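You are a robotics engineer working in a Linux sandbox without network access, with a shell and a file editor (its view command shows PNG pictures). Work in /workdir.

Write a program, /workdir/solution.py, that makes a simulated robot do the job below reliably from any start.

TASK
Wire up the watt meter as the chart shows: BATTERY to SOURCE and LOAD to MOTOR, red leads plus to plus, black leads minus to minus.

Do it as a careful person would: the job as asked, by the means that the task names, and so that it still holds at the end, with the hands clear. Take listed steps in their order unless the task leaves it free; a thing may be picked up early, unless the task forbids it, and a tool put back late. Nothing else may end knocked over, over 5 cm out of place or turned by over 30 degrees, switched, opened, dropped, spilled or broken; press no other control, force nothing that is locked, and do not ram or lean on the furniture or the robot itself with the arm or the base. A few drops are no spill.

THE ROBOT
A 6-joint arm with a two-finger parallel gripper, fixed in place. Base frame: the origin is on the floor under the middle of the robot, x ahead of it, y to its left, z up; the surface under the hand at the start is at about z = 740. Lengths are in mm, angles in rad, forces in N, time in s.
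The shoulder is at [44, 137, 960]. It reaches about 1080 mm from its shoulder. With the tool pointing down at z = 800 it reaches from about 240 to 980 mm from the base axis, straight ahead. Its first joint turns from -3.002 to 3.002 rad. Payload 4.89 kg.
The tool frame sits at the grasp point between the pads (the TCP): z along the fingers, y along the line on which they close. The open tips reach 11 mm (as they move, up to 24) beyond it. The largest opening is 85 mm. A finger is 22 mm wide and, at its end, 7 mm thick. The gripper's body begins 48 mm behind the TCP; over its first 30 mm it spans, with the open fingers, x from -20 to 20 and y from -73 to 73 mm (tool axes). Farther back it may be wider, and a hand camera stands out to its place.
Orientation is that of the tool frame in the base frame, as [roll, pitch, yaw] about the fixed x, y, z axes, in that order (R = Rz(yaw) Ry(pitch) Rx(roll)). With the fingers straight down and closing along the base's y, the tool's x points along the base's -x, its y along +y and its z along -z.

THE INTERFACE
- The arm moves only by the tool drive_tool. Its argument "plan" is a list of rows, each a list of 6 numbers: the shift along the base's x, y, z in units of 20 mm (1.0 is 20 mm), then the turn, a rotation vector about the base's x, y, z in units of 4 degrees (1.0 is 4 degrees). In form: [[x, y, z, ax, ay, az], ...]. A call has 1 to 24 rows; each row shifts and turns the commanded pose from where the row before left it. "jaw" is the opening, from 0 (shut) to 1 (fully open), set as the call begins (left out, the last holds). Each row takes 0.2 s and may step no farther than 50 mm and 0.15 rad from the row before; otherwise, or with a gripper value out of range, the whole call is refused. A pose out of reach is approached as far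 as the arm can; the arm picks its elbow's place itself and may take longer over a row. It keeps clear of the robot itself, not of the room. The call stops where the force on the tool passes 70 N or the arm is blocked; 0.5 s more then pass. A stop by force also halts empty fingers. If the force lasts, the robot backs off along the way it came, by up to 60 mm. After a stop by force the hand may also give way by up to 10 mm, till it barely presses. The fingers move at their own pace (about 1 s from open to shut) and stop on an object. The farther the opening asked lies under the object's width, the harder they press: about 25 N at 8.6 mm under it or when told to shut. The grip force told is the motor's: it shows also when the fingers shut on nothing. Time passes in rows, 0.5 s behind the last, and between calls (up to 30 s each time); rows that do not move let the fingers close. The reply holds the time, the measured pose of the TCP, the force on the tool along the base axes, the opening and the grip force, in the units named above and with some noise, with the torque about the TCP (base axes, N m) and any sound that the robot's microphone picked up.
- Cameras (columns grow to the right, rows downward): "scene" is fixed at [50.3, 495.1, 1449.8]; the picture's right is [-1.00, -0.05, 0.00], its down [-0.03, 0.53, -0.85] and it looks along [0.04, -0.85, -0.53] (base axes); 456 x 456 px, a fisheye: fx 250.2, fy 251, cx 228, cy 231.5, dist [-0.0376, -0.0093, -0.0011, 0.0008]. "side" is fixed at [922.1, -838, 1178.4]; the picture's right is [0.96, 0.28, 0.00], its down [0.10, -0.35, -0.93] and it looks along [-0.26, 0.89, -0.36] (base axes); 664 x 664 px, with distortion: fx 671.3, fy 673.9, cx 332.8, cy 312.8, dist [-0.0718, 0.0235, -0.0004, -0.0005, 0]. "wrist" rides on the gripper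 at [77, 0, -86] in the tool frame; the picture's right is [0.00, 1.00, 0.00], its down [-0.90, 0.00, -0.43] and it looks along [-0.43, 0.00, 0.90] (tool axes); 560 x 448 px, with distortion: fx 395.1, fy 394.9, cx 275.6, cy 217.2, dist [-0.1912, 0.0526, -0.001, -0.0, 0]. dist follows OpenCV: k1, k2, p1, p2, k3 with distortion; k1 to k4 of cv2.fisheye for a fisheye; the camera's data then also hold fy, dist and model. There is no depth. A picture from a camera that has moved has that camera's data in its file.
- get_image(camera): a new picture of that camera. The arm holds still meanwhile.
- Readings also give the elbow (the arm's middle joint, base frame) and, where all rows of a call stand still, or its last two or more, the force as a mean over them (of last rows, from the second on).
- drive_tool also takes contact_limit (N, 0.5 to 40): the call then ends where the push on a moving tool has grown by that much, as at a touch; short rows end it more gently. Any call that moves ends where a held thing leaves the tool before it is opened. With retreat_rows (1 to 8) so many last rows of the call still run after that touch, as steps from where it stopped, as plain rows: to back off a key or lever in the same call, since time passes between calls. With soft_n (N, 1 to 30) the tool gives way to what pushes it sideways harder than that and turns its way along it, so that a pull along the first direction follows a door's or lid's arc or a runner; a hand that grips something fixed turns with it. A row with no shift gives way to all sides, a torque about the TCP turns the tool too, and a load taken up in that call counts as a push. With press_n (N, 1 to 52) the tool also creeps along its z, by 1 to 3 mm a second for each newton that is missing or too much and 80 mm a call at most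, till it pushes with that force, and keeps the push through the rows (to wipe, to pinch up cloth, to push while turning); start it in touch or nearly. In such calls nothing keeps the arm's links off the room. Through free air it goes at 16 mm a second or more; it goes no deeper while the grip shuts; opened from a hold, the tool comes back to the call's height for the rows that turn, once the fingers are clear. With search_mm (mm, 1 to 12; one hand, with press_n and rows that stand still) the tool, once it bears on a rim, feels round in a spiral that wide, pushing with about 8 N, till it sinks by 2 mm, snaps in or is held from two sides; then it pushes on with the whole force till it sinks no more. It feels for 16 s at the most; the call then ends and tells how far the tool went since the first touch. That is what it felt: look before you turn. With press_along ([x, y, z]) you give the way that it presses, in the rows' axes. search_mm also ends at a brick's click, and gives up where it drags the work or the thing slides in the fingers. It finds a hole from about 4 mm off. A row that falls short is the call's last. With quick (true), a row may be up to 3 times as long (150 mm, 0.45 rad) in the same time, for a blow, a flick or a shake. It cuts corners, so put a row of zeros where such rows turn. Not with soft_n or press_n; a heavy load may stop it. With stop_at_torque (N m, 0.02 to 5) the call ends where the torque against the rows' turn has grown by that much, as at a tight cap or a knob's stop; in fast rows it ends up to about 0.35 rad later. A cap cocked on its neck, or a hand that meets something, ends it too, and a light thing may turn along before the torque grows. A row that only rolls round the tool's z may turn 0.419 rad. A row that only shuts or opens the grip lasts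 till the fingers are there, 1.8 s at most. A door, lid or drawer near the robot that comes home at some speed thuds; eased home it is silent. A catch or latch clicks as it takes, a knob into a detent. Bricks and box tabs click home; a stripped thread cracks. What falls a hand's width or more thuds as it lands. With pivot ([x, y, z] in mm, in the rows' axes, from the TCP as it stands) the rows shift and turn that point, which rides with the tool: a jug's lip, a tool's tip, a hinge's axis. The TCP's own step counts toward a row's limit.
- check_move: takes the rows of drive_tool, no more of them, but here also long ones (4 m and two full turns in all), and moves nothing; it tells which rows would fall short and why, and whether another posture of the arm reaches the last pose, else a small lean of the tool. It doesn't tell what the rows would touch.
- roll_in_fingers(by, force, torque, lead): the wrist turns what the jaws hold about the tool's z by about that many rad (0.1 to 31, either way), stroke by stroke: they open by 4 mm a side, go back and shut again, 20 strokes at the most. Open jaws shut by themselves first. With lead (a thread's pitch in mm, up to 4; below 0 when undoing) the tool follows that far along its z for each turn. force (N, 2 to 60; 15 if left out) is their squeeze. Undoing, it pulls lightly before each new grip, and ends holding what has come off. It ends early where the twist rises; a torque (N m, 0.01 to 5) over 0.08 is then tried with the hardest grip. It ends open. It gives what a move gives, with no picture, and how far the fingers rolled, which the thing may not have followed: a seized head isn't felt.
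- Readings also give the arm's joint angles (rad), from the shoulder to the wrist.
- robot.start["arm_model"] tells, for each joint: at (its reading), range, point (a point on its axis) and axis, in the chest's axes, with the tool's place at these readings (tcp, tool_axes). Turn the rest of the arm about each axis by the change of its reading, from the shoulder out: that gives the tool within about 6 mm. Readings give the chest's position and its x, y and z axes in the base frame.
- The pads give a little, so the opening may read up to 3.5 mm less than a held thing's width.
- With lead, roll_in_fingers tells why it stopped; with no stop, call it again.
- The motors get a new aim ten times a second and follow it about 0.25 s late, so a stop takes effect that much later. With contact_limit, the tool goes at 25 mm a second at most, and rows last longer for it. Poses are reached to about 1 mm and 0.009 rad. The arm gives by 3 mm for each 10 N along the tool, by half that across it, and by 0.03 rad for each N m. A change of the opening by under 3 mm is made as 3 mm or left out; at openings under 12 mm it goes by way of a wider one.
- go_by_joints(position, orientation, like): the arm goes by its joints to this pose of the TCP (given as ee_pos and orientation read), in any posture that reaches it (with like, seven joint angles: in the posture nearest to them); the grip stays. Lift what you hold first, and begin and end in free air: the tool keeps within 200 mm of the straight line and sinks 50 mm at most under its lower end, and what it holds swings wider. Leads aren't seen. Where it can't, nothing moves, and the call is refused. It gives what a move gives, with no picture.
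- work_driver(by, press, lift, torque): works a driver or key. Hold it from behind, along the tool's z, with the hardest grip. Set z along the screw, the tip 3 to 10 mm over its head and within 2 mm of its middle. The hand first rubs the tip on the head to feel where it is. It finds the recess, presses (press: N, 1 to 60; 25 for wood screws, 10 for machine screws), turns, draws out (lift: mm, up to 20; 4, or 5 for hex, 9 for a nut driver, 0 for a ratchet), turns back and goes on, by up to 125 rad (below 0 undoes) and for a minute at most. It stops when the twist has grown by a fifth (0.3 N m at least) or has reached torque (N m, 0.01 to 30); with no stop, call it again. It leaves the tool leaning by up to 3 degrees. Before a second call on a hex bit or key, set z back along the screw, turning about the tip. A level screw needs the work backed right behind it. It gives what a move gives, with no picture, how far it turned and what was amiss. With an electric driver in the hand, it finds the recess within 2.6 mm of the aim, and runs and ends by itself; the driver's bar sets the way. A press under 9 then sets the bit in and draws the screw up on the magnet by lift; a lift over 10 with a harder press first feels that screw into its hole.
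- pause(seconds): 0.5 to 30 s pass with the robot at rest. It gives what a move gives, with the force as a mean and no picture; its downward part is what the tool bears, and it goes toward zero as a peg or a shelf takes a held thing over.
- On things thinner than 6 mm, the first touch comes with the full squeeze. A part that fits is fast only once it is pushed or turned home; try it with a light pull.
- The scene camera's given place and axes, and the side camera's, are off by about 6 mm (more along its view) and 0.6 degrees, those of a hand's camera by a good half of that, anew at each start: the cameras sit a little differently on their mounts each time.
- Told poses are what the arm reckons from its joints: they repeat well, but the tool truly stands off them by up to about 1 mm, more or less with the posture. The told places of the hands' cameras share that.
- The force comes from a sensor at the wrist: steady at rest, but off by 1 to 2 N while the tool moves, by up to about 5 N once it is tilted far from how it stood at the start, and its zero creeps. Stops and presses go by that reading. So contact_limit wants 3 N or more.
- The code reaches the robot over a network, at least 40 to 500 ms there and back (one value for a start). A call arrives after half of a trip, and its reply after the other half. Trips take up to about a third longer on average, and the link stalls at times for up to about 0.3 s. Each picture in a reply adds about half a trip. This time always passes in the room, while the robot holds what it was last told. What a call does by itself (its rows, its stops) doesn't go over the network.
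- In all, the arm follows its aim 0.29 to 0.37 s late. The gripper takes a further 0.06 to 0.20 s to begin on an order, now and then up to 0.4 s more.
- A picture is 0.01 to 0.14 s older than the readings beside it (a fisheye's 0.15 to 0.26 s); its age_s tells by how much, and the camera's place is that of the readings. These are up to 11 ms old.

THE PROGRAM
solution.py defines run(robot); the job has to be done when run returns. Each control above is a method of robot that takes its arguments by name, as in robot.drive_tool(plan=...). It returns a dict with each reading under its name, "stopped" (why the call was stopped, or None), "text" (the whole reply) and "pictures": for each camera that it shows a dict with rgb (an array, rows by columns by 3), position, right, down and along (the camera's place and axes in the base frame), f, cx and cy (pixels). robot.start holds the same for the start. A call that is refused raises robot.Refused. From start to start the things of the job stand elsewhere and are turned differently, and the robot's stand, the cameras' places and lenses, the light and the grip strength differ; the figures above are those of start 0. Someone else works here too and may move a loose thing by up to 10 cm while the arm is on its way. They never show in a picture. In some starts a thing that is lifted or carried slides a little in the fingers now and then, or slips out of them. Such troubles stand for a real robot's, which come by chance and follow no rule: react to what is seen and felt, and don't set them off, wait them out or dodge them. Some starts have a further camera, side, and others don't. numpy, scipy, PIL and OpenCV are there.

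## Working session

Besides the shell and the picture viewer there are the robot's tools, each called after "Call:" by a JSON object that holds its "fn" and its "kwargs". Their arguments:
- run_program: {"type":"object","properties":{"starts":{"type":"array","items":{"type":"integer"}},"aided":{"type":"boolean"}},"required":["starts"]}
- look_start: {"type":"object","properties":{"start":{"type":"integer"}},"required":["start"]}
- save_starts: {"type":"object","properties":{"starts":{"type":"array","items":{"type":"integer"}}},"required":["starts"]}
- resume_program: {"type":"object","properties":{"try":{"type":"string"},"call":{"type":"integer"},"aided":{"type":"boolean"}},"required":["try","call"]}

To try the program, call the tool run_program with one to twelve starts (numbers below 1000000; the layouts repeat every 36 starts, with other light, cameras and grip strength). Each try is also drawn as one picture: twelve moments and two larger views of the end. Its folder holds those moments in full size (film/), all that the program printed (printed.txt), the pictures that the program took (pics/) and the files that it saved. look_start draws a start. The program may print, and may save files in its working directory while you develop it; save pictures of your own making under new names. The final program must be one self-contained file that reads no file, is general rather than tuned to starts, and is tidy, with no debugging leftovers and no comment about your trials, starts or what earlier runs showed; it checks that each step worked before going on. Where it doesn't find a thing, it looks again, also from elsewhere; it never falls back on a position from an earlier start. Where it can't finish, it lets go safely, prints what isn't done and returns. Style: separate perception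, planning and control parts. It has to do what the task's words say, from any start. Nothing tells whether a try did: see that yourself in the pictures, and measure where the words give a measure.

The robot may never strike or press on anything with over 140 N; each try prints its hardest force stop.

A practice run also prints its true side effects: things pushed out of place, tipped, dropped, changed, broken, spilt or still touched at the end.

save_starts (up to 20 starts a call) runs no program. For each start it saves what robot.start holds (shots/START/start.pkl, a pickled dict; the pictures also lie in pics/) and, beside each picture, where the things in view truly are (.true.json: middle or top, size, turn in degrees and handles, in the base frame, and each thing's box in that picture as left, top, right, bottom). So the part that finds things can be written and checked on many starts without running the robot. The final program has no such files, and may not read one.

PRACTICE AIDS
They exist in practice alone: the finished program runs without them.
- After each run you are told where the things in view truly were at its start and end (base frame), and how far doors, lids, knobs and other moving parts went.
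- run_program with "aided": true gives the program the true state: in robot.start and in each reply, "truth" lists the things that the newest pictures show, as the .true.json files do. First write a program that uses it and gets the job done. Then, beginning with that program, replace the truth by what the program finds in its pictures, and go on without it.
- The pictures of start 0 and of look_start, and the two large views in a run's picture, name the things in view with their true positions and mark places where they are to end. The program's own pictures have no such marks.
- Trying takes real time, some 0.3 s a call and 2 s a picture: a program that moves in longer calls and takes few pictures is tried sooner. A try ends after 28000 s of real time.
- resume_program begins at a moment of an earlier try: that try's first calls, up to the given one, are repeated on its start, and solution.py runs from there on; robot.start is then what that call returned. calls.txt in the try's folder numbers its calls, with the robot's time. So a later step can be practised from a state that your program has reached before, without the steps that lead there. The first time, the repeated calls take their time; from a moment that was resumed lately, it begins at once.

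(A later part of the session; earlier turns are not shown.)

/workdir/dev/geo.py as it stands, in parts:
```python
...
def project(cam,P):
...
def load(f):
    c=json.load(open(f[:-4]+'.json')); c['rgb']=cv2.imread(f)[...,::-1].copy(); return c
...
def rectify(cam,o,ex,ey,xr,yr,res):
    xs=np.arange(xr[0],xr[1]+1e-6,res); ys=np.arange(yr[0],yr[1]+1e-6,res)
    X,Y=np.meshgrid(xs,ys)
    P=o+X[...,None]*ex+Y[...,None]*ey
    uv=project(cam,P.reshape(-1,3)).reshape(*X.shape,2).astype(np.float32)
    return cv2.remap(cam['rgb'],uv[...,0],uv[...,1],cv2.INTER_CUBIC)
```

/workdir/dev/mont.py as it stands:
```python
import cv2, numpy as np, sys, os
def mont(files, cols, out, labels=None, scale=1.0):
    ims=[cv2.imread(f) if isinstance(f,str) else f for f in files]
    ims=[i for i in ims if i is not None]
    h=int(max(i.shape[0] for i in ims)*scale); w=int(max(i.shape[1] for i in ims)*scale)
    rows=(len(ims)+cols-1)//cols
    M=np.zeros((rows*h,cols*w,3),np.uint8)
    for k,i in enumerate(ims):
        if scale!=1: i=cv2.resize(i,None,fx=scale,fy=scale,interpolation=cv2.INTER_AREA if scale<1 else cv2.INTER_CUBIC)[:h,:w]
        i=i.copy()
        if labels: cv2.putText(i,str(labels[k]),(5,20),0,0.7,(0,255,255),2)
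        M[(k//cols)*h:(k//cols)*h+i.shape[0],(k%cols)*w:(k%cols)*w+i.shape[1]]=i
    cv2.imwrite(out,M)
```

View /workdir/view/a.png

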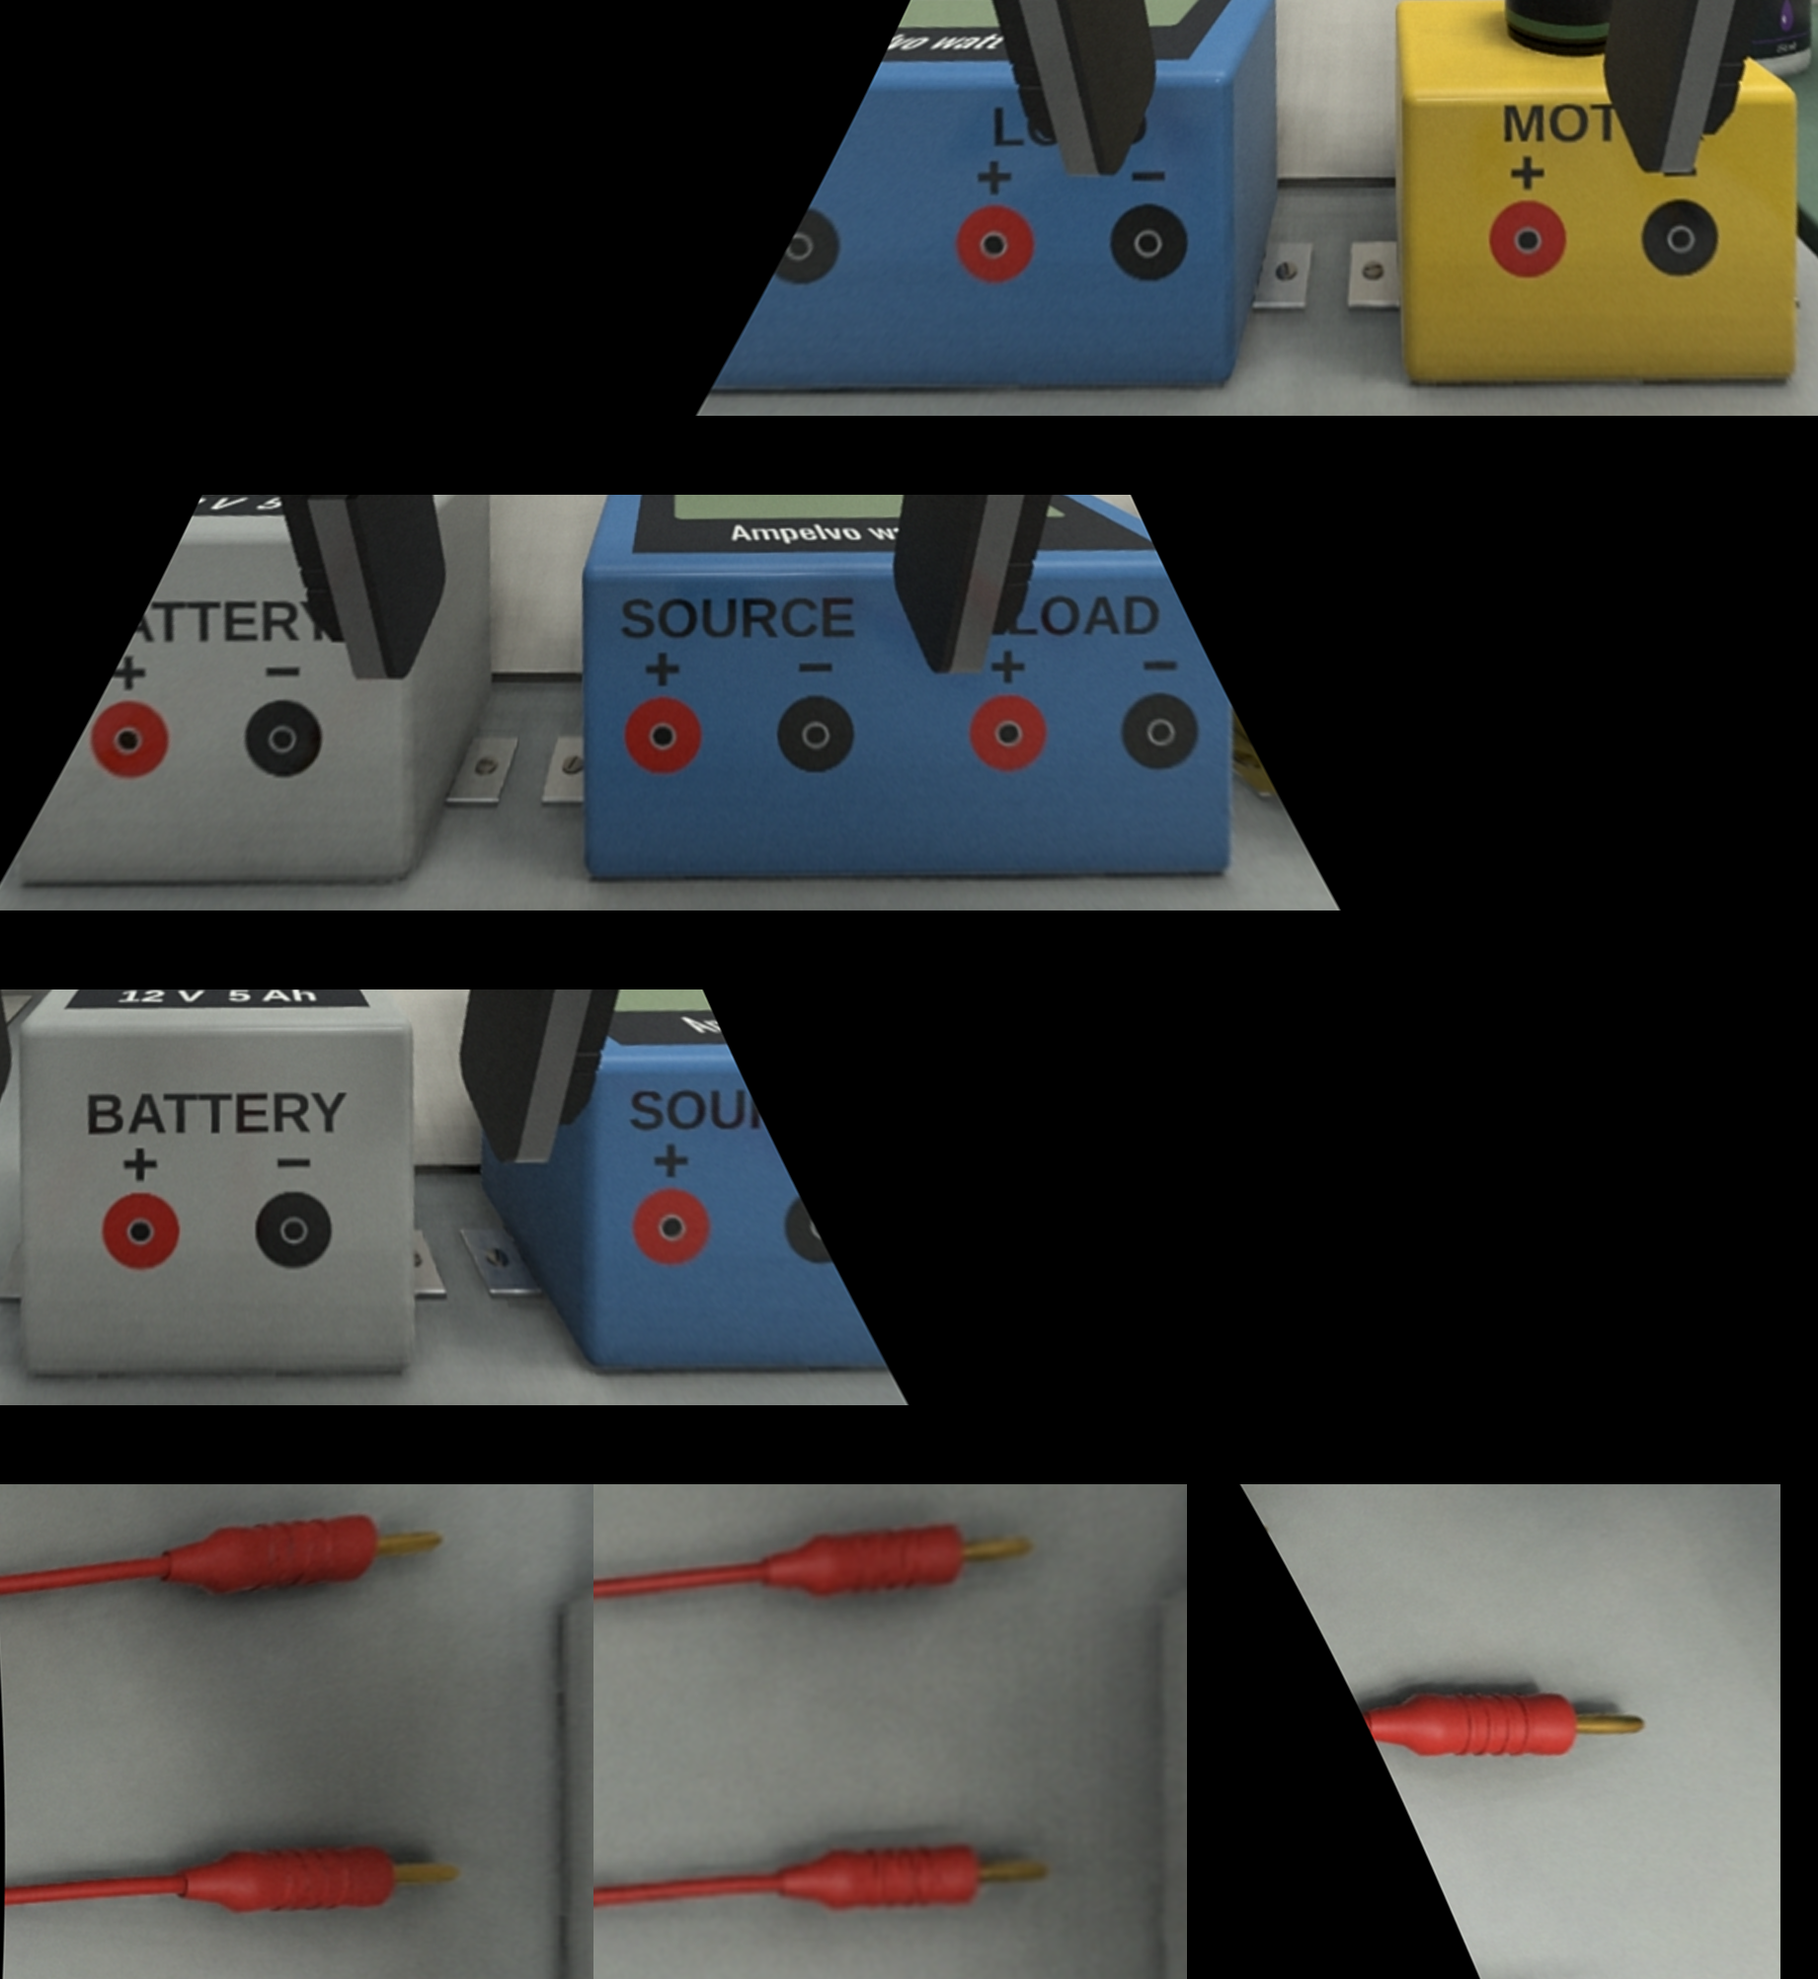

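```bash
cd /workdir; cat >> dev/geo.py <<'E'
from scipy.spatial.transform import Rotation as Rot
from scipy.optimize import least_squares
def adjust(c,m):
    R=np.array([c['right'],c['down'],c['along']],float)
    U,_,V=np.linalg.svd(R); R=U@V
    d=dict(c); d['position']=np.array(c['position'])+m[:3]@R
    R2=Rot.from_rotvec(m[3:6]).as_matrix().T@R
    d['right'],d['down'],d['along']=R2
    if len(m)>6: d['f']=c['f']*(1+m[6]); d['fy']=c['fy']*(1+m[6])
    if len(m)>7: d['cx']=c['cx']+m[7]; d['cy']=c['cy']+m[8]
    if len(m)>9: d['dist']=np.array(c['dist'])+[m[9],0,0,0,0]
    return d
def disc(cam,P,u,z):
    res=0.25
    for it in range(3):
        im=rectify(cam,P,u,-z,(-16,16),(-16,16),res).astype(np.float32)
        im=cv2.GaussianBlur(im,(0,0),1.0)
        a=np.linspace(0,2*np.pi,60,endpoint=False); r=np.arange(6,14,0.1)
        X=(64+np.outer(np.cos(a),r)/res).astype(np.float32);Y=(64+np.outer(np.sin(a),r)/res).astype(np.float32)
        p=cv2.remap(im,X,Y,cv2.INTER_LINEAR)
        g=np.linalg.norm(p[:,6:]-p[:,:-6],axis=2); k=g.argmax(1); rr=r[3:-3][k]
        A=np.c_[np.cos(a),np.sin(a),np.ones(60)]
        s=least_squares(lambda x:A@x-rr,[0,0,10],loss='cauchy',f_scale=0.2)
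        P=P+s.x[0]*u-s.x[1]*z
    return project(cam,P)[0],s.x[2],(np.abs(s.fun)<0.4).mean()
E
cat > dev/t2.py <<'E'
import sys; sys.path.insert(0,'dev')
from geo import *; from mont import *
C={int(f[-13:-10]):load(f) for f in sorted(glob.glob('runs/003_start0/pics/*wrist.png'))}
n=np.array([.7071,.7071,0]); u=np.array([.7071,-.7071,0]); z=np.array([0,0,1.])
U=[412.9,451.1,546.1,583.7,631.7,669.4,765.3,804.9]
P0=np.array([a*u+577*n+z*783 for a in U])
obs=[]
for i,c in C.items():
    if i in (0,23,26,30,34): continue
    for k,P in enumerate(P0):
        uv=project(c,P)[0]
        if not(25<uv[0]<535 and 20<uv[1]<300): continue
        q,r,ok=disc(c,P,u,z)
        if ok>0.8: obs.append((i,k,q,r))
print(len(obs))
for nm in (6,7,9):
  def f(x):
    P=x[nm:].reshape(8,3)
    cs={i:adjust(C[i],x[:nm]) for i in C}
    return np.r_[np.concatenate([project(cs[i],P[k])[0]-q for i,k,q,r in obs])/0.3,x[:3]/3,x[3:6]/0.006]
  s=least_squares(f,np.r_[np.zeros(nm),P0.ravel()])
  print(nm,s.x[:nm].round(4),np.sqrt(np.mean(s.fun[:-6]**2))*0.3)
  P=s.x[nm:].reshape(8,3)
  print(np.c_[P,P@u,P@n].round(1))
  print([round(disc(adjust(C[i],s.x[:nm]),P[k],u,z)[1],2) for i,k,q,r in obs[::3]])
E
python3 dev/t2.py
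```

```text
34
6 [ 8.1950e-01 -3.3431e+00  3.3658e+00  9.8000e-03  1.0000e-04  6.0000e-03] 0.10754157703677608
[[ 696.6  112.5  779.3  413.   572.1]
 [ 723.5   85.8  779.2  450.9  572.2]
 [ 790.    19.4  779.2  544.9  572.4]
 [ 817.1   -7.3  779.   582.9  572.6]
 [ 851.1  -41.2  779.   630.9  572.6]
 [ 878.   -68.1  779.   669.   572.7]
 [ 944.7 -134.5  779.   763.1  572.8]
 [ 971.7 -161.3  778.8  801.2  573.1]]
[np.float64(9.25), np.float64(9.32), np.float64(9.38), np.float64(9.41), np.float64(9.32), np.float64(9.48), np.float64(9.51), np.float64(9.54), np.float64(9.52), np.float64(9.46), np.float64(9.53), np.float64(9.48)]
7 [ 8.2080e-01 -3.6127e+00  3.1283e+00  9.8000e-03  2.0000e-04  6.0000e-03
  9.0000e-04] 0.10707115150275322
[[ 696.5  112.3  779.2  413.   571.9]
 [ 723.3   85.6  779.1  450.9  572. ]
 [ 789.9   19.3  779.   544.9  572.1]
 [ 816.9   -7.5  778.8  582.9  572.3]
 [ 850.9  -41.4  778.8  630.9  572.4]
 [ 877.8  -68.3  778.8  669.   572.4]
 [ 944.5 -134.7  778.8  763.1  572.6]
 [ 971.6 -161.4  778.7  801.1  572.8]]
[np.float64(9.3), np.float64(9.34), np.float64(9.39), np.float64(9.41), np.float64(9.32), np.float64(9.47), np.float64(9.51), np.float64(9.54), np.float64(9.52), np.float64(9.47), np.float64(9.53), np.float64(9.49)]
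9 [ 7.8130e-01 -2.8144e+00  3.3180e+00  5.1000e-03  9.0000e-04  6.0000e-03
 -8.0000e-04  3.5080e-01  2.2513e+00] 0.11206064623332158
[[ 696.7  112.4  779.8  413.1  572.1]
 [ 723.5   85.7  779.7  451.   572.2]
 [ 790.1   19.4  779.6  545.   572.4]
 [ 817.1   -7.3  779.4  582.9  572.6]
 [ 851.1  -41.2  779.4  631.   572.7]
 [ 878.   -68.1  779.4  669.   572.7]
 [ 944.7 -134.6  779.4  763.1  572.8]
 [ 971.8 -161.3  779.2  801.2  573.1]]
[np.float64(9.29), np.float64(9.36), np.float64(9.4), np.float64(9.4), np.float64(9.36), np.float64(9.47), np.float64(9.52), np.float64(9.54), np.float64(9.52), np.float64(9.47), np.float64(9.53), np.float64(9.49)]
```

```bash
cd /workdir; cat > dev/t3.py <<'E'
import sys; sys.path.insert(0,'dev')
from geo import *; from mont import *
C={int(f[-13:-10]):load(f) for f in sorted(glob.glob('runs/003_start0/pics/*wrist.png'))}
m=np.array([0.82,-3.34,3.37,.0098,.0001,.006])
c0=json.load(open('start0/pics/000_wrist.json'))
Rt=Rot.from_euler('xyz',[3.141,0,-3.14]).as_matrix()
print((np.array(c0['position'])-[526.8,190.7,1086.5])@Rt,[np.array(c0[k])@Rt for k in('right','down','along')])
ims=[]
for i,w in((19,85.3),(23,42.4),(26,25.2)):
    c=dict(C[i]); c['position']=np.array([77.5,0,-86.5]); c['right']=[0,1,0]; c['down']=[-.9028,0,-.4301]; c['along']=[-.4301,0,.9028]
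    c=adjust(c,m)
    for s in(1,-1):
        im=rectify(c,np.array([0,s*w/2,0]),np.array([1.,0,0]),np.array([0,0,1.]),(-30,30),(-30,40),0.125)[...,::-1].copy()
        im=np.clip(im*2.0,0,255).astype(np.uint8)
        for k in range(-30,41,10):
            cv2.line(im,(0,(k+30)*8),(480,(k+30)*8),(0,255,255) if k else (0,0,255),1);cv2.line(im,((k+30)*8,0),((k+30)*8,560),(0,255,255) if k else (0,0,255),1)
        ims.append(im)
mont(ims,3,'view/a.png')
E
python3 dev/t3.py
```

```text
[ 78.09878609   0.87576822 -86.6994962 ] [array([-1.19265342e-03,  9.99999489e-01,  9.26532688e-05]), array([-0.90279901, -0.00108295, -0.43010072]), array([-4.30100410e-01, -6.20048395e-04,  9.02799791e-01])]
```

View /workdir/view/a.png

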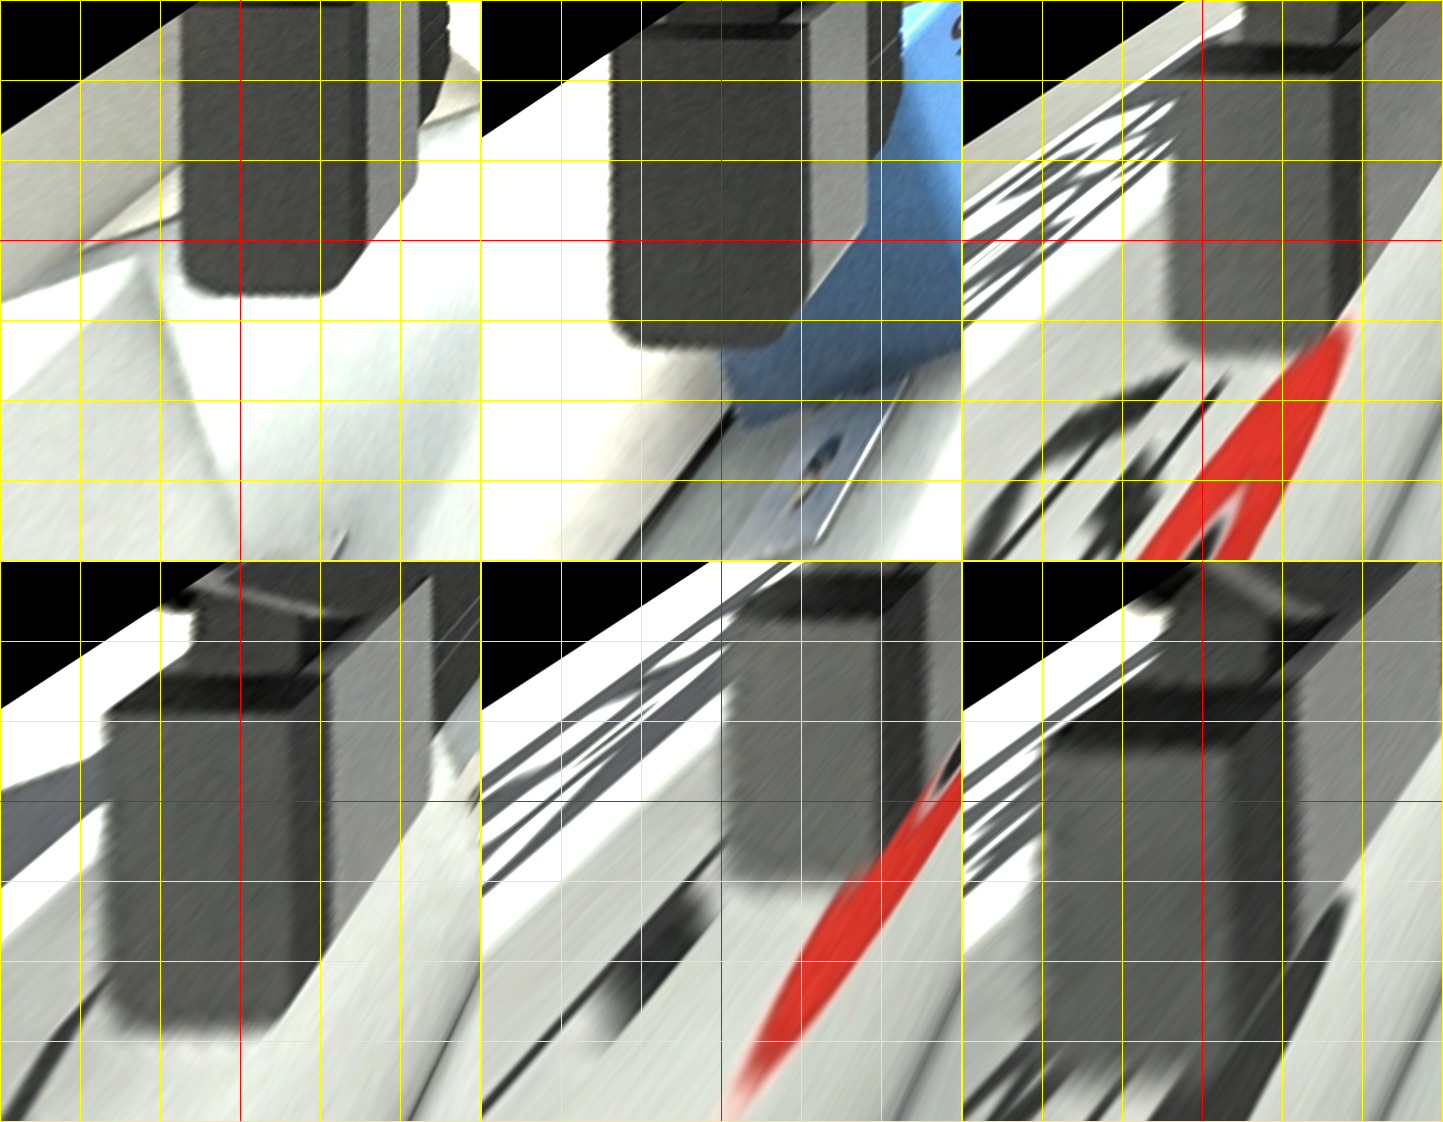

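```bash
cd /workdir; cat > dev/head.py <<'E'
import numpy as np, pickle, time
from scipy.spatial.transform import Rotation as Rot
np.set_printoptions(suppress=True,precision=2,linewidth=200)
R0=np.diag([-1.,1,-1]); Z=np.array([0,0,1.])
def ori(yaw,tilt=0,roll=0): return Rot.from_euler('z',yaw,degrees=True).as_matrix()@Rot.from_euler('x',roll,degrees=True).as_matrix()@Rot.from_euler('y',-tilt,degrees=True).as_matrix()@R0
def hd(a): return np.array([np.cos(np.radians(a)),np.sin(np.radians(a)),0])
class Arm:
    def __init__(s,robot):
        s.r=robot; s.last=robot.start; s.sync()
    def sync(s): s.cp,s.cR=s.p,s.R
    @property
    def p(s): return np.array(s.last['ee_pos'],float)
    @property
    def R(s): return Rot.from_euler('xyz',s.last['orientation']).as_matrix()
    def rep(s,tag):
        l=s.last
        extra=[x for x in l['text'].split('\n') if x.split(':')[0] not in('t','ee_pos','orientation','force','wrist_torque','grip_width','grasp_force','joint angles','elbow','chest position','chest axes',"joints allow a turn about the tool's z of")]
        print(tag,'t',l['t'],l['ee_pos'],'err',s.p-s.cp,np.degrees(Rot.from_matrix(s.R@s.cR.T).as_rotvec()),'F',l['force'],'T',l['wrist_torque'],'w',l['grip_width'],l['grasp_force'],l['stopped'],extra)
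    def move(s,p,R=None,step=40,tag='',hold=0,**kw):
        R=s.cR if R is None else R
        d=np.array(p)-s.cp; w=Rot.from_matrix(R@s.cR.T).as_rotvec()
        n=int(max(1,np.ceil(np.linalg.norm(d)/step),np.ceil(np.linalg.norm(w)/0.12)))
        rows=[list(d/n/20)+list(np.degrees(w)/n/4)]*n+[[0]*6]*hold
        for i in range(0,len(rows),24):
            s.last=s.r.drive_tool(plan=rows[i:i+24],**kw)
            if s.last['stopped']: break
        s.cp,s.cR=np.array(p,float),R
        s.rep(tag)
        if s.last['stopped']: s.sync()
    def snap(s,c='wrist'):
        r=s.r.get_image(camera=c); s.truth=r.get('truth'); return r['pictures'][c]
    def plugs(s):
        for t in s.truth or []:
            if 'plug' in t['name']: print('   ',t['name'][:5],t['centre'],t['yaw'],t['tilt'],end=';')
        print()
E
cat dev/head.py > solution.py; cat >> solution.py <<'E'
def run(robot):
    a=Arm(robot)
    n=hd(45);u=hd(-45)
    a.move([600,130,900],ori(45),jaw=0.15)
    a.move([590,130,780],ori(45),hold=2)
    a.move([590,130,750],contact_limit=3,step=5,tag='touch0')
    a.move(a.cp,hold=3,tag='hold')
    a.move([590,130,780],ori(45,10),jaw=0.3,hold=2)
    a.move([590,130,750],contact_limit=3,step=5,tag='touch10')
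    a.move(a.cp,hold=3,tag='hold')
    a.move([590,130,790],ori(45,10))
    for k in range(4): a.move(a.cp+u*0.3,tag='small')
    for k in range(4): a.move(a.cp-u*0.3,tag='small')
    for k in range(2): a.move(a.cp,tag='zero')
    d=hd(50); R=ori(50,10); g=np.array([635,99,746.])-5*d; G=np.array([0,0,20.])
    a.move(g-R@G+Z*30,R); a.snap()
    a.move(g-R@G,step=10,contact_limit=4,tag='down'); a.snap()
    a.move(a.cp,jaw=0,tag='close'); a.snap(); a.plugs()
    a.move(a.cp+Z*33,step=10,tag='lift'); a.snap(); a.plugs(); a.snap('side')
    S=np.array([696.6,112.5,779.0]); R=ori(45,10)
    tip=G+31*np.array([-np.cos(.1745),0,np.sin(.1745)])
    a.move(S-n*15-R@tip,R,step=15,tag='pre',hold=2); a.snap(); a.plugs(); a.snap('side')
    a.move(S-n*3-R@tip,R,step=5,tag='pre2',hold=2); a.snap(); a.plugs()
    for k in range(10):
        a.move(a.cp+n*2,step=2,hold=2,tag='in')
        if k%3==2: a.snap(); a.plugs()
        if np.linalg.norm(a.last['force'])>30: break
    a.snap(); a.plugs(); a.snap('side')
    a.move(a.cp,jaw=0.3,tag='open'); a.snap(); a.plugs()
    a.move(a.cp+Z*100-n*30,tag='up'); a.snap(); a.plugs(); a.snap('side')
E
```

```text
(no output)
```

Call:
{"fn": "run_program", "kwargs": {"starts": [0], "aided": true}}

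```text
start 0: the program ran to its end; ended at 72 s after 52 calls; force stops 0; side effects: none; picture: runs/004_start0/film.png
truly, at the start (base frame, mm): red test lead middle [606.0, 17.0, 743.0]; red banana plug middle [635.0, 99.0, 746.0], turned -40.0 degrees; red banana plug middle [681.0, 56.0, 746.0], turned -43.0 degrees; black test lead middle [652.0, -122.0, 749.0]; black banana plug middle [713.0, -74.0, 747.0], turned 144.0 degrees; black banana plug middle [721.0, -98.0, 747.0], turned 92.0 degrees; red test lead middle [733.0, -172.0, 743.0]; red banana plug middle [801.0, -119.0, 746.0], turned -74.0 degrees; red banana plug middle [818.0, -179.0, 746.0], turned -74.0 degrees; black test lead middle [872.0, -286.0, 743.0]; black banana plug middle [890.0, -202.0, 746.0], turned -33.0 degrees; black banana plug middle [942.0, -235.0, 746.0], turned -33.0 degrees; copper stator middle [541.0, 223.0, 751.0], turned -45.0 degrees; large motor bell middle [453.0, 141.0, 756.0], turned -45.0 degrees; brass nut middle [368.0, 184.0, 747.0], turned -45.0 degrees; leaflet middle [586.0, 459.0, 873.0], turned -45.0 degrees
truly, at the end (base frame, mm): red test lead middle [637.0, 27.0, 757.0]; red banana plug middle [688.0, 100.0, 778.0], turned -45.0 degrees; red banana plug middle [700.0, 62.0, 746.0], turned -36.0 degrees; black test lead middle [652.0, -122.0, 749.0]; black banana plug middle [713.0, -74.0, 747.0], turned 144.0 degrees; black banana plug middle [721.0, -98.0, 747.0], turned 92.0 degrees; red test lead middle [733.0, -172.0, 743.0]; red banana plug middle [801.0, -119.0, 746.0], turned -74.0 degrees; red banana plug middle [818.0, -179.0, 746.0], turned -74.0 degrees; black test lead middle [872.0, -286.0, 743.0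]; black banana plug middle [890.0, -202.0, 746.0], turned -33.0 degrees; black banana plug middle [942.0, -235.0, 746.0], turned -33.0 degrees; copper stator middle [541.0, 223.0, 751.0], turned -45.0 degrees; large motor bell middle [453.0, 141.0, 756.0], turned -45.0 degrees; wiring chart middle [957.0, 95.0, 873.0], turned -45.0 degrees; brass nut middle [368.0, 184.0, 747.0], turned -45.0 degrees
94;    red b [801.0, -119.0, 746.0] -74.0 90;    red b [818.0, -179.0, 746.0] -74.0 90;    black [890.0, -202.0, 746.0] -33.0 90;    black [942.0, -235.0, 746.0] -33.0 90;
in t 58.6 [680.4, 93.5, 798.3] err [ 0.4 -2.4 -0.4] [-0.37 -0.08 -0.5 ] F [0.3, -7.6, -0.9] T [-0.32, -0.06, -0.23] w 12.0 24.7 None ['mean force: [0.54, -7.82, -0.77]']
in t 60.5 [681.0, 94.2, 798.3] err [-0.42 -3.12 -0.4 ] [-0.45  0.   -0.56] F [-1.5, -9.9, -0.4] T [-0.28, 0.01, -0.22] w 12.0 24.7 None ['mean force: [-1.39, -9.85, -0.69]']
in t 62.3 [681.6, 94.9, 798.2] err [-1.23 -3.83 -0.5 ] [-0.53  0.08 -0.56] F [-3.7, -11.3, -0.6] T [-0.29, 0.07, -0.18] w 12.0 24.6 None ['mean force: [-4.59, -10.67, -0.31]']
    red b [688.0, 100.0, 778.0] -46.0 89;    red b [699.0, 61.0, 746.0] -36.0 90;    black [713.0, -74.0, 747.0] 144.0 84;    black [721.0, -98.0, 747.0] 92.0 94;    red b [801.0, -119.0, 746.0] -74.0 90;    red b [818.0, -179.0, 746.0] -74.0 90;    black [890.0, -202.0, 746.0] -33.0 90;    black [942.0, -235.0, 746.0] -33.0 90;
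in t 64.8 [682.5, 95.6, 798.4] err [-1.74 -4.54 -0.3 ] [-0.57  0.29 -0.54] F [-7.4, -14.0, 0.3] T [-0.34, 0.08, -0.12] w 12.0 24.9 None ['mean force: [-7.59, -13.67, 0.22]']
    red b [688.0, 101.0, 778.0] -46.0 89;    red b [700.0, 62.0, 746.0] -36.0 90;    black [713.0, -74.0, 747.0] 144.0 84;    black [721.0, -98.0, 747.0] 92.0 94;    red b [801.0, -119.0, 746.0] -74.0 90;    red b [818.0, -179.0, 746.0] -74.0 90;    black [890.0, -202.0, 746.0] -33.0 90;    black [942.0, -235.0, 746.0] -33.0 90;
open t 68.4 [682.5, 95.5, 798.4] err [-1.74 -4.64 -0.3 ] [-0.65  0.21 -0.56] F [-0.3, 0.1, -0.2] T [-0.04, -0.04, 0.01] w 26.0 0.0 None ['mean force: [-0.32, 0.09, -0.03]']
    red b [688.0, 100.0, 778.0] -45.0 90;    red b [700.0, 62.0, 746.0] -36.0 90;    black [713.0, -74.0, 747.0] 144.0 84;    black [721.0, -98.0, 747.0] 92.0 94;    red b [801.0, -119.0, 746.0] -74.0 90;    red b [818.0, -179.0, 746.0] -74.0 90;    black [890.0, -202.0, 746.0] -33.0 90;    black [942.0, -235.0, 746.0] -33.0 90;
up t 70.7 [662.4, 78.8, 898.1] err [-0.63 -0.13 -0.6 ] [-0.   -0.28 -0.54] F [-0.5, 0.8, 0.0] T [-0.13, -0.07, -0.02] w 26.0 0.1 None []
    red b [688.0, 100.0, 778.0] -45.0 90;    red b [700.0, 62.0, 746.0] -36.0 90;    black [713.0, -74.0, 747.0] 144.0 84;    black [721.0, -98.0, 747.0] 92.0 94;    red b [801.0, -119.0, 746.0] -74.0 90;    red b [818.0, -179.0, 746.0] -74.0 90;    black [890.0, -202.0, 746.0] -33.0 90;    black [942.0, -235.0, 746.0] -33.0 90;
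```

```bash
cd /workdir; cut -c1-215 runs/004_start0/printed.txt | sed 's/;    black.*//'; python3 -c "
import sys,glob; sys.path.insert(0,'dev')
from mont import *
f=sorted(glob.glob('runs/004_start0/pics/*wrist.png'))[1:]
mont(f,4,'view/a.png',[x[-13:-10] for x in f],0.85)
f=sorted(glob.glob('runs/004_start0/pics/*side.png'))[1:]
mont([cv2.imread(x)[230:410,230:470] for x in f],2,'view/b.png',[x[-12:-9] for x in f],3)
"
```

```text
 t 2.3 [600.0, 129.6, 900.2] err [ 0.  -0.4  0.2] [0.23 0.23 0.01] F [-0.1, 1.2, 0.2] T [-0.17, -0.01, 0.01] w 13.2 0.1 None []
 t 4.6 [589.6, 129.4, 780.0] err [-0.4 -0.6  0. ] [ 0.15  0.15 -0.1 ] F [0.0, 0.3, 0.2] T [-0.05, -0.01, 0.0] w 13.2 0.1 None ['mean force: [0.31, 0.63, -0.13]']
touch0 t 6.6 [589.8, 129.4, 764.3] err [-0.2 -0.6 14.3] [ 0.15  0.15 -0.1 ] F [0.5, 1.2, 0.7] T [-0.12, 0.08, 0.0] w 13.2 0.0 stopped in row 5: the force on the tool changed by as much as was asked; the commanded po
hold t 8.5 [589.9, 129.2, 764.3] err [ 0.1 -0.2  0. ] [0. 0. 0.] F [0.2, 0.9, 0.4] T [-0.11, 0.04, 0.0] w 13.2 0.0 None ['mean force: [0.35, 1.06, 0.5]']
 t 10.4 [589.9, 130.1, 780.3] err [-0.1  0.1  0.3] [-0.37 -0.08  0.36] F [0.2, 0.8, -0.1] T [-0.11, 0.01, 0.01] w 25.2 0.1 None ['mean force: [0.13, 0.74, 0.09]']
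touch10 t 12.3 [590.4, 130.3, 765.4] err [ 0.4  0.3 15.4] [-0.37  0.08  0.38] F [-0.2, 1.1, 1.3] T [-0.12, 0.05, -0.01] w 25.2 0.0 stopped in row 5: the force on the tool changed by as much as was asked; the command
hold t 14.2 [590.4, 130.3, 765.5] err [0.  0.  0.1] [-0.04 -0.04 -0.01] F [0.1, 1.0, 1.0] T [-0.13, 0.06, -0.01] w 25.2 0.4 None ['mean force: [0.11, 0.78, 0.89]']
 t 15.5 [590.0, 130.0, 789.7] err [ 0.   0.  -0.3] [ 0.04 -0.08 -0.22] F [0.3, 0.4, 0.3] T [-0.05, 0.04, -0.01] w 25.2 0.0 None []
small t 16.8 [590.1, 130.1, 789.7] err [-0.11  0.31 -0.3 ] [ 0.12  0.   -0.2 ] F [0.3, 0.5, -0.1] T [-0.05, 0.04, -0.01] w 25.2 0.1 None []
small t 18.0 [590.1, 130.1, 789.8] err [-0.32  0.52 -0.2 ] [ 0.12  0.   -0.2 ] F [0.2, 0.7, 0.1] T [-0.11, 0.03, -0.02] w 25.2 0.1 None []
small t 19.3 [590.1, 130.1, 789.7] err [-0.54  0.74 -0.3 ] [ 0.12  0.   -0.2 ] F [0.0, 0.3, -0.1] T [-0.05, 0.01, -0.02] w 25.2 0.1 None []
small t 20.6 [590.9, 129.3, 789.6] err [ 0.05  0.15 -0.4 ] [ 0.12  0.   -0.2 ] F [-0.2, 0.4, 0.0] T [-0.06, -0.03, -0.01] w 25.2 0.1 None []
small t 21.8 [590.9, 129.4, 789.8] err [ 0.26  0.04 -0.2 ] [ 0.12  0.   -0.2 ] F [-0.5, 0.4, 0.3] T [-0.08, -0.07, -0.02] w 25.2 0.0 None []
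small t 23.1 [590.9, 129.4, 789.7] err [ 0.48 -0.18 -0.3 ] [ 0.12  0.   -0.2 ] F [-0.5, 0.6, 0.3] T [-0.1, -0.06, -0.02] w 25.2 0.0 None []
small t 24.3 [590.1, 130.3, 790.0] err [-0.11  0.51  0.  ] [ 0.04 -0.08 -0.22] F [0.7, 0.1, 0.3] T [-0.01, 0.11, 0.01] w 25.2 0.0 None []
small t 25.6 [590.1, 130.3, 789.9] err [ 0.1  0.3 -0.1] [ 0.12  0.   -0.2 ] F [0.5, 0.2, 0.1] T [-0.03, 0.06, 0.02] w 25.2 0.0 None []
zero t 26.8 [590.1, 130.3, 789.9] err [ 0.1  0.3 -0.1] [ 0.12  0.   -0.2 ] F [0.6, 0.0, 0.3] T [0.0, 0.08, 0.02] w 25.2 0.0 None ['mean force: [0.39, 0.05, 0.32]']
zero t 28.1 [590.1, 130.3, 789.9] err [ 0.1  0.3 -0.1] [ 0.12  0.   -0.2 ] F [0.4, 0.0, 0.4] T [0.0, 0.06, 0.01] w 25.2 0.1 None ['mean force: [0.39, 0.03, 0.3]']
 t 29.8 [629.0, 92.5, 795.1] err [-0.55 -0.01 -0.6 ] [ 0.18 -0.27 -0.31] F [-0.2, 0.1, 0.6] T [-0.03, -0.01, 0.0] w 25.2 0.2 None []
down t 32.6 [629.3, 92.7, 765.6] err [-0.25  0.19 -0.1 ] [ 0.13 -0.15 -0.41] F [0.5, 1.0, 0.0] T [-0.15, 0.09, -0.01] w 25.2 0.1 None []
close t 35.0 [629.3, 92.7, 765.9] err [-0.25  0.19  0.2 ] [ 0.09 -0.2  -0.42] F [0.3, 0.9, 0.8] T [-0.13, 0.05, -0.01] w 12.0 24.8 None ['mean force: [0.06, 0.98, 0.68]']
    red b [635.0, 99.0, 746.0] -41.0 90;    red b [681.0, 57.0, 746.0] -43.0 90
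lift t 37.4 [629.3, 92.5, 798.8] err [-0.25 -0.01  0.1 ] [ 0.09 -0.2  -0.42] F [-0.2, 0.9, -0.6] T [-0.13, -0.04, -0.01] w 12.0 24.5 None []
    red b [635.0, 99.0, 779.0] -41.0 90;    red b [683.0, 55.0, 746.0] -42.0 90
pre t 40.6 [661.0, 78.0, 798.3] err [-0.62  0.48 -0.4 ] [ 0.16 -0.12 -0.16] F [-0.6, 0.4, 0.2] T [-0.07, -0.07, -0.03] w 12.0 25.0 None ['mean force: [-0.12, 0.31, -0.1]']
    red b [667.0, 84.0, 778.0] -45.0 90;    red b [684.0, 55.0, 746.0] -37.0 90
pre2 t 43.8 [669.8, 86.0, 798.0] err [-0.3 -0.  -0.7] [ 0.16 -0.12 -0.16] F [-0.7, 0.4, -0.1] T [-0.07, -0.09, -0.01] w 12.0 24.1 None ['mean force: [-0.76, 0.4, 0.1]']
    red b [676.0, 92.0, 778.0] -45.0 90;    red b [686.0, 56.0, 746.0] -34.0 90
in t 46.3 [671.4, 88.0, 798.0] err [-0.12  0.58 -0.7 ] [ 0.12 -0.16 -0.11] F [-0.8, 0.0, 0.0] T [-0.02, -0.12, 0.0] w 12.0 24.6 None ['mean force: [-0.87, 0.33, -0.09]']
in t 48.2 [672.2, 88.5, 798.0] err [-0.73 -0.33 -0.7 ] [ 0.08  0.04 -0.2 ] F [-3.8, -2.1, 0.6] T [-0.16, -0.09, -0.03] w 12.0 24.9 None ['mean force: [-3.04, -1.89, 0.52]']
in t 50.0 [672.2, 88.5, 798.1] err [-2.15 -1.75 -0.6 ] [-0.16  0.29 -0.2 ] F [-6.9, -6.0, 1.7] T [-0.24, 0.03, -0.03] w 12.0 25.2 None ['mean force: [-6.87, -5.95, 1.28]']
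    red b [678.0, 94.0, 778.0] -45.0 90;    red b [689.0, 57.0, 746.0] -34.0 90
in t 52.5 [676.5, 89.5, 798.3] err [ 0.74 -2.16 -0.4 ] [-0.37 -0.08 -0.5 ] F [0.5, -8.5, -1.2] T [-0.2, -0.02, -0.21] w 12.0 25.0 None ['mean force: [0.34, -8.47, -0.98]']
in t 54.3 [677.2, 90.5, 798.2] err [ 0.03 -2.57 -0.5 ] [-0.37 -0.08 -0.5 ] F [-0.8, -9.0, -1.0] T [-0.21, -0.01, -0.2] w 12.0 24.8 None ['mean force: [-0.84, -8.51, -0.88]']
in t 56.2 [679.5, 92.6, 798.0] err [ 0.91 -1.89 -0.7 ] [-0.29 -0.16 -0.5 ] F [1.9, -7.3, -1.4] T [-0.17, -0.04, -0.19] w 12.0 24.5 None ['mean force: [1.94, -7.14, -1.5]']
    red b [686.0, 98.0, 778.0] -46.0 90;    red b [697.0, 60.0, 746.0] -35.0 90
in t 58.6 [680.4, 93.5, 798.3] err [ 0.4 -2.4 -0.4] [-0.37 -0.08 -0.5 ] F [0.3, -7.6, -0.9] T [-0.32, -0.06, -0.23] w 12.0 24.7 None ['mean force: [0.54, -7.82, -0.77]']
in t 60.5 [681.0, 94.2, 798.3] err [-0.42 -3.12 -0.4 ] [-0.45  0.   -0.56] F [-1.5, -9.9, -0.4] T [-0.28, 0.01, -0.22] w 12.0 24.7 None ['mean force: [-1.39, -9.85, -0.69]']
in t 62.3 [681.6, 94.9, 798.2] err [-1.23 -3.83 -0.5 ] [-0.53  0.08 -0.56] F [-3.7, -11.3, -0.6] T [-0.29, 0.07, -0.18] w 12.0 24.6 None ['mean force: [-4.59, -10.67, -0.31]']
    red b [688.0, 100.0, 778.0] -46.0 89;    red b [699.0, 61.0, 746.0] -36.0 90
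in t 64.8 [682.5, 95.6, 798.4] err [-1.74 -4.54 -0.3 ] [-0.57  0.29 -0.54] F [-7.4, -14.0, 0.3] T [-0.34, 0.08, -0.12] w 12.0 24.9 None ['mean force: [-7.59, -13.67, 0.22]']
    red b [688.0, 101.0, 778.0] -46.0 89;    red b [700.0, 62.0, 746.0] -36.0 90
open t 68.4 [682.5, 95.5, 798.4] err [-1.74 -4.64 -0.3 ] [-0.65  0.21 -0.56] F [-0.3, 0.1, -0.2] T [-0.04, -0.04, 0.01] w 26.0 0.0 None ['mean force: [-0.32, 0.09, -0.03]']
    red b [688.0, 100.0, 778.0] -45.0 90;    red b [700.0, 62.0, 746.0] -36.0 90
up t 70.7 [662.4, 78.8, 898.1] err [-0.63 -0.13 -0.6 ] [-0.   -0.28 -0.54] F [-0.5, 0.8, 0.0] T [-0.13, -0.07, -0.02] w 26.0 0.1 None []
    red b [688.0, 100.0, 778.0] -45.0 90;    red b [700.0, 62.0, 746.0] -36.0 90
```

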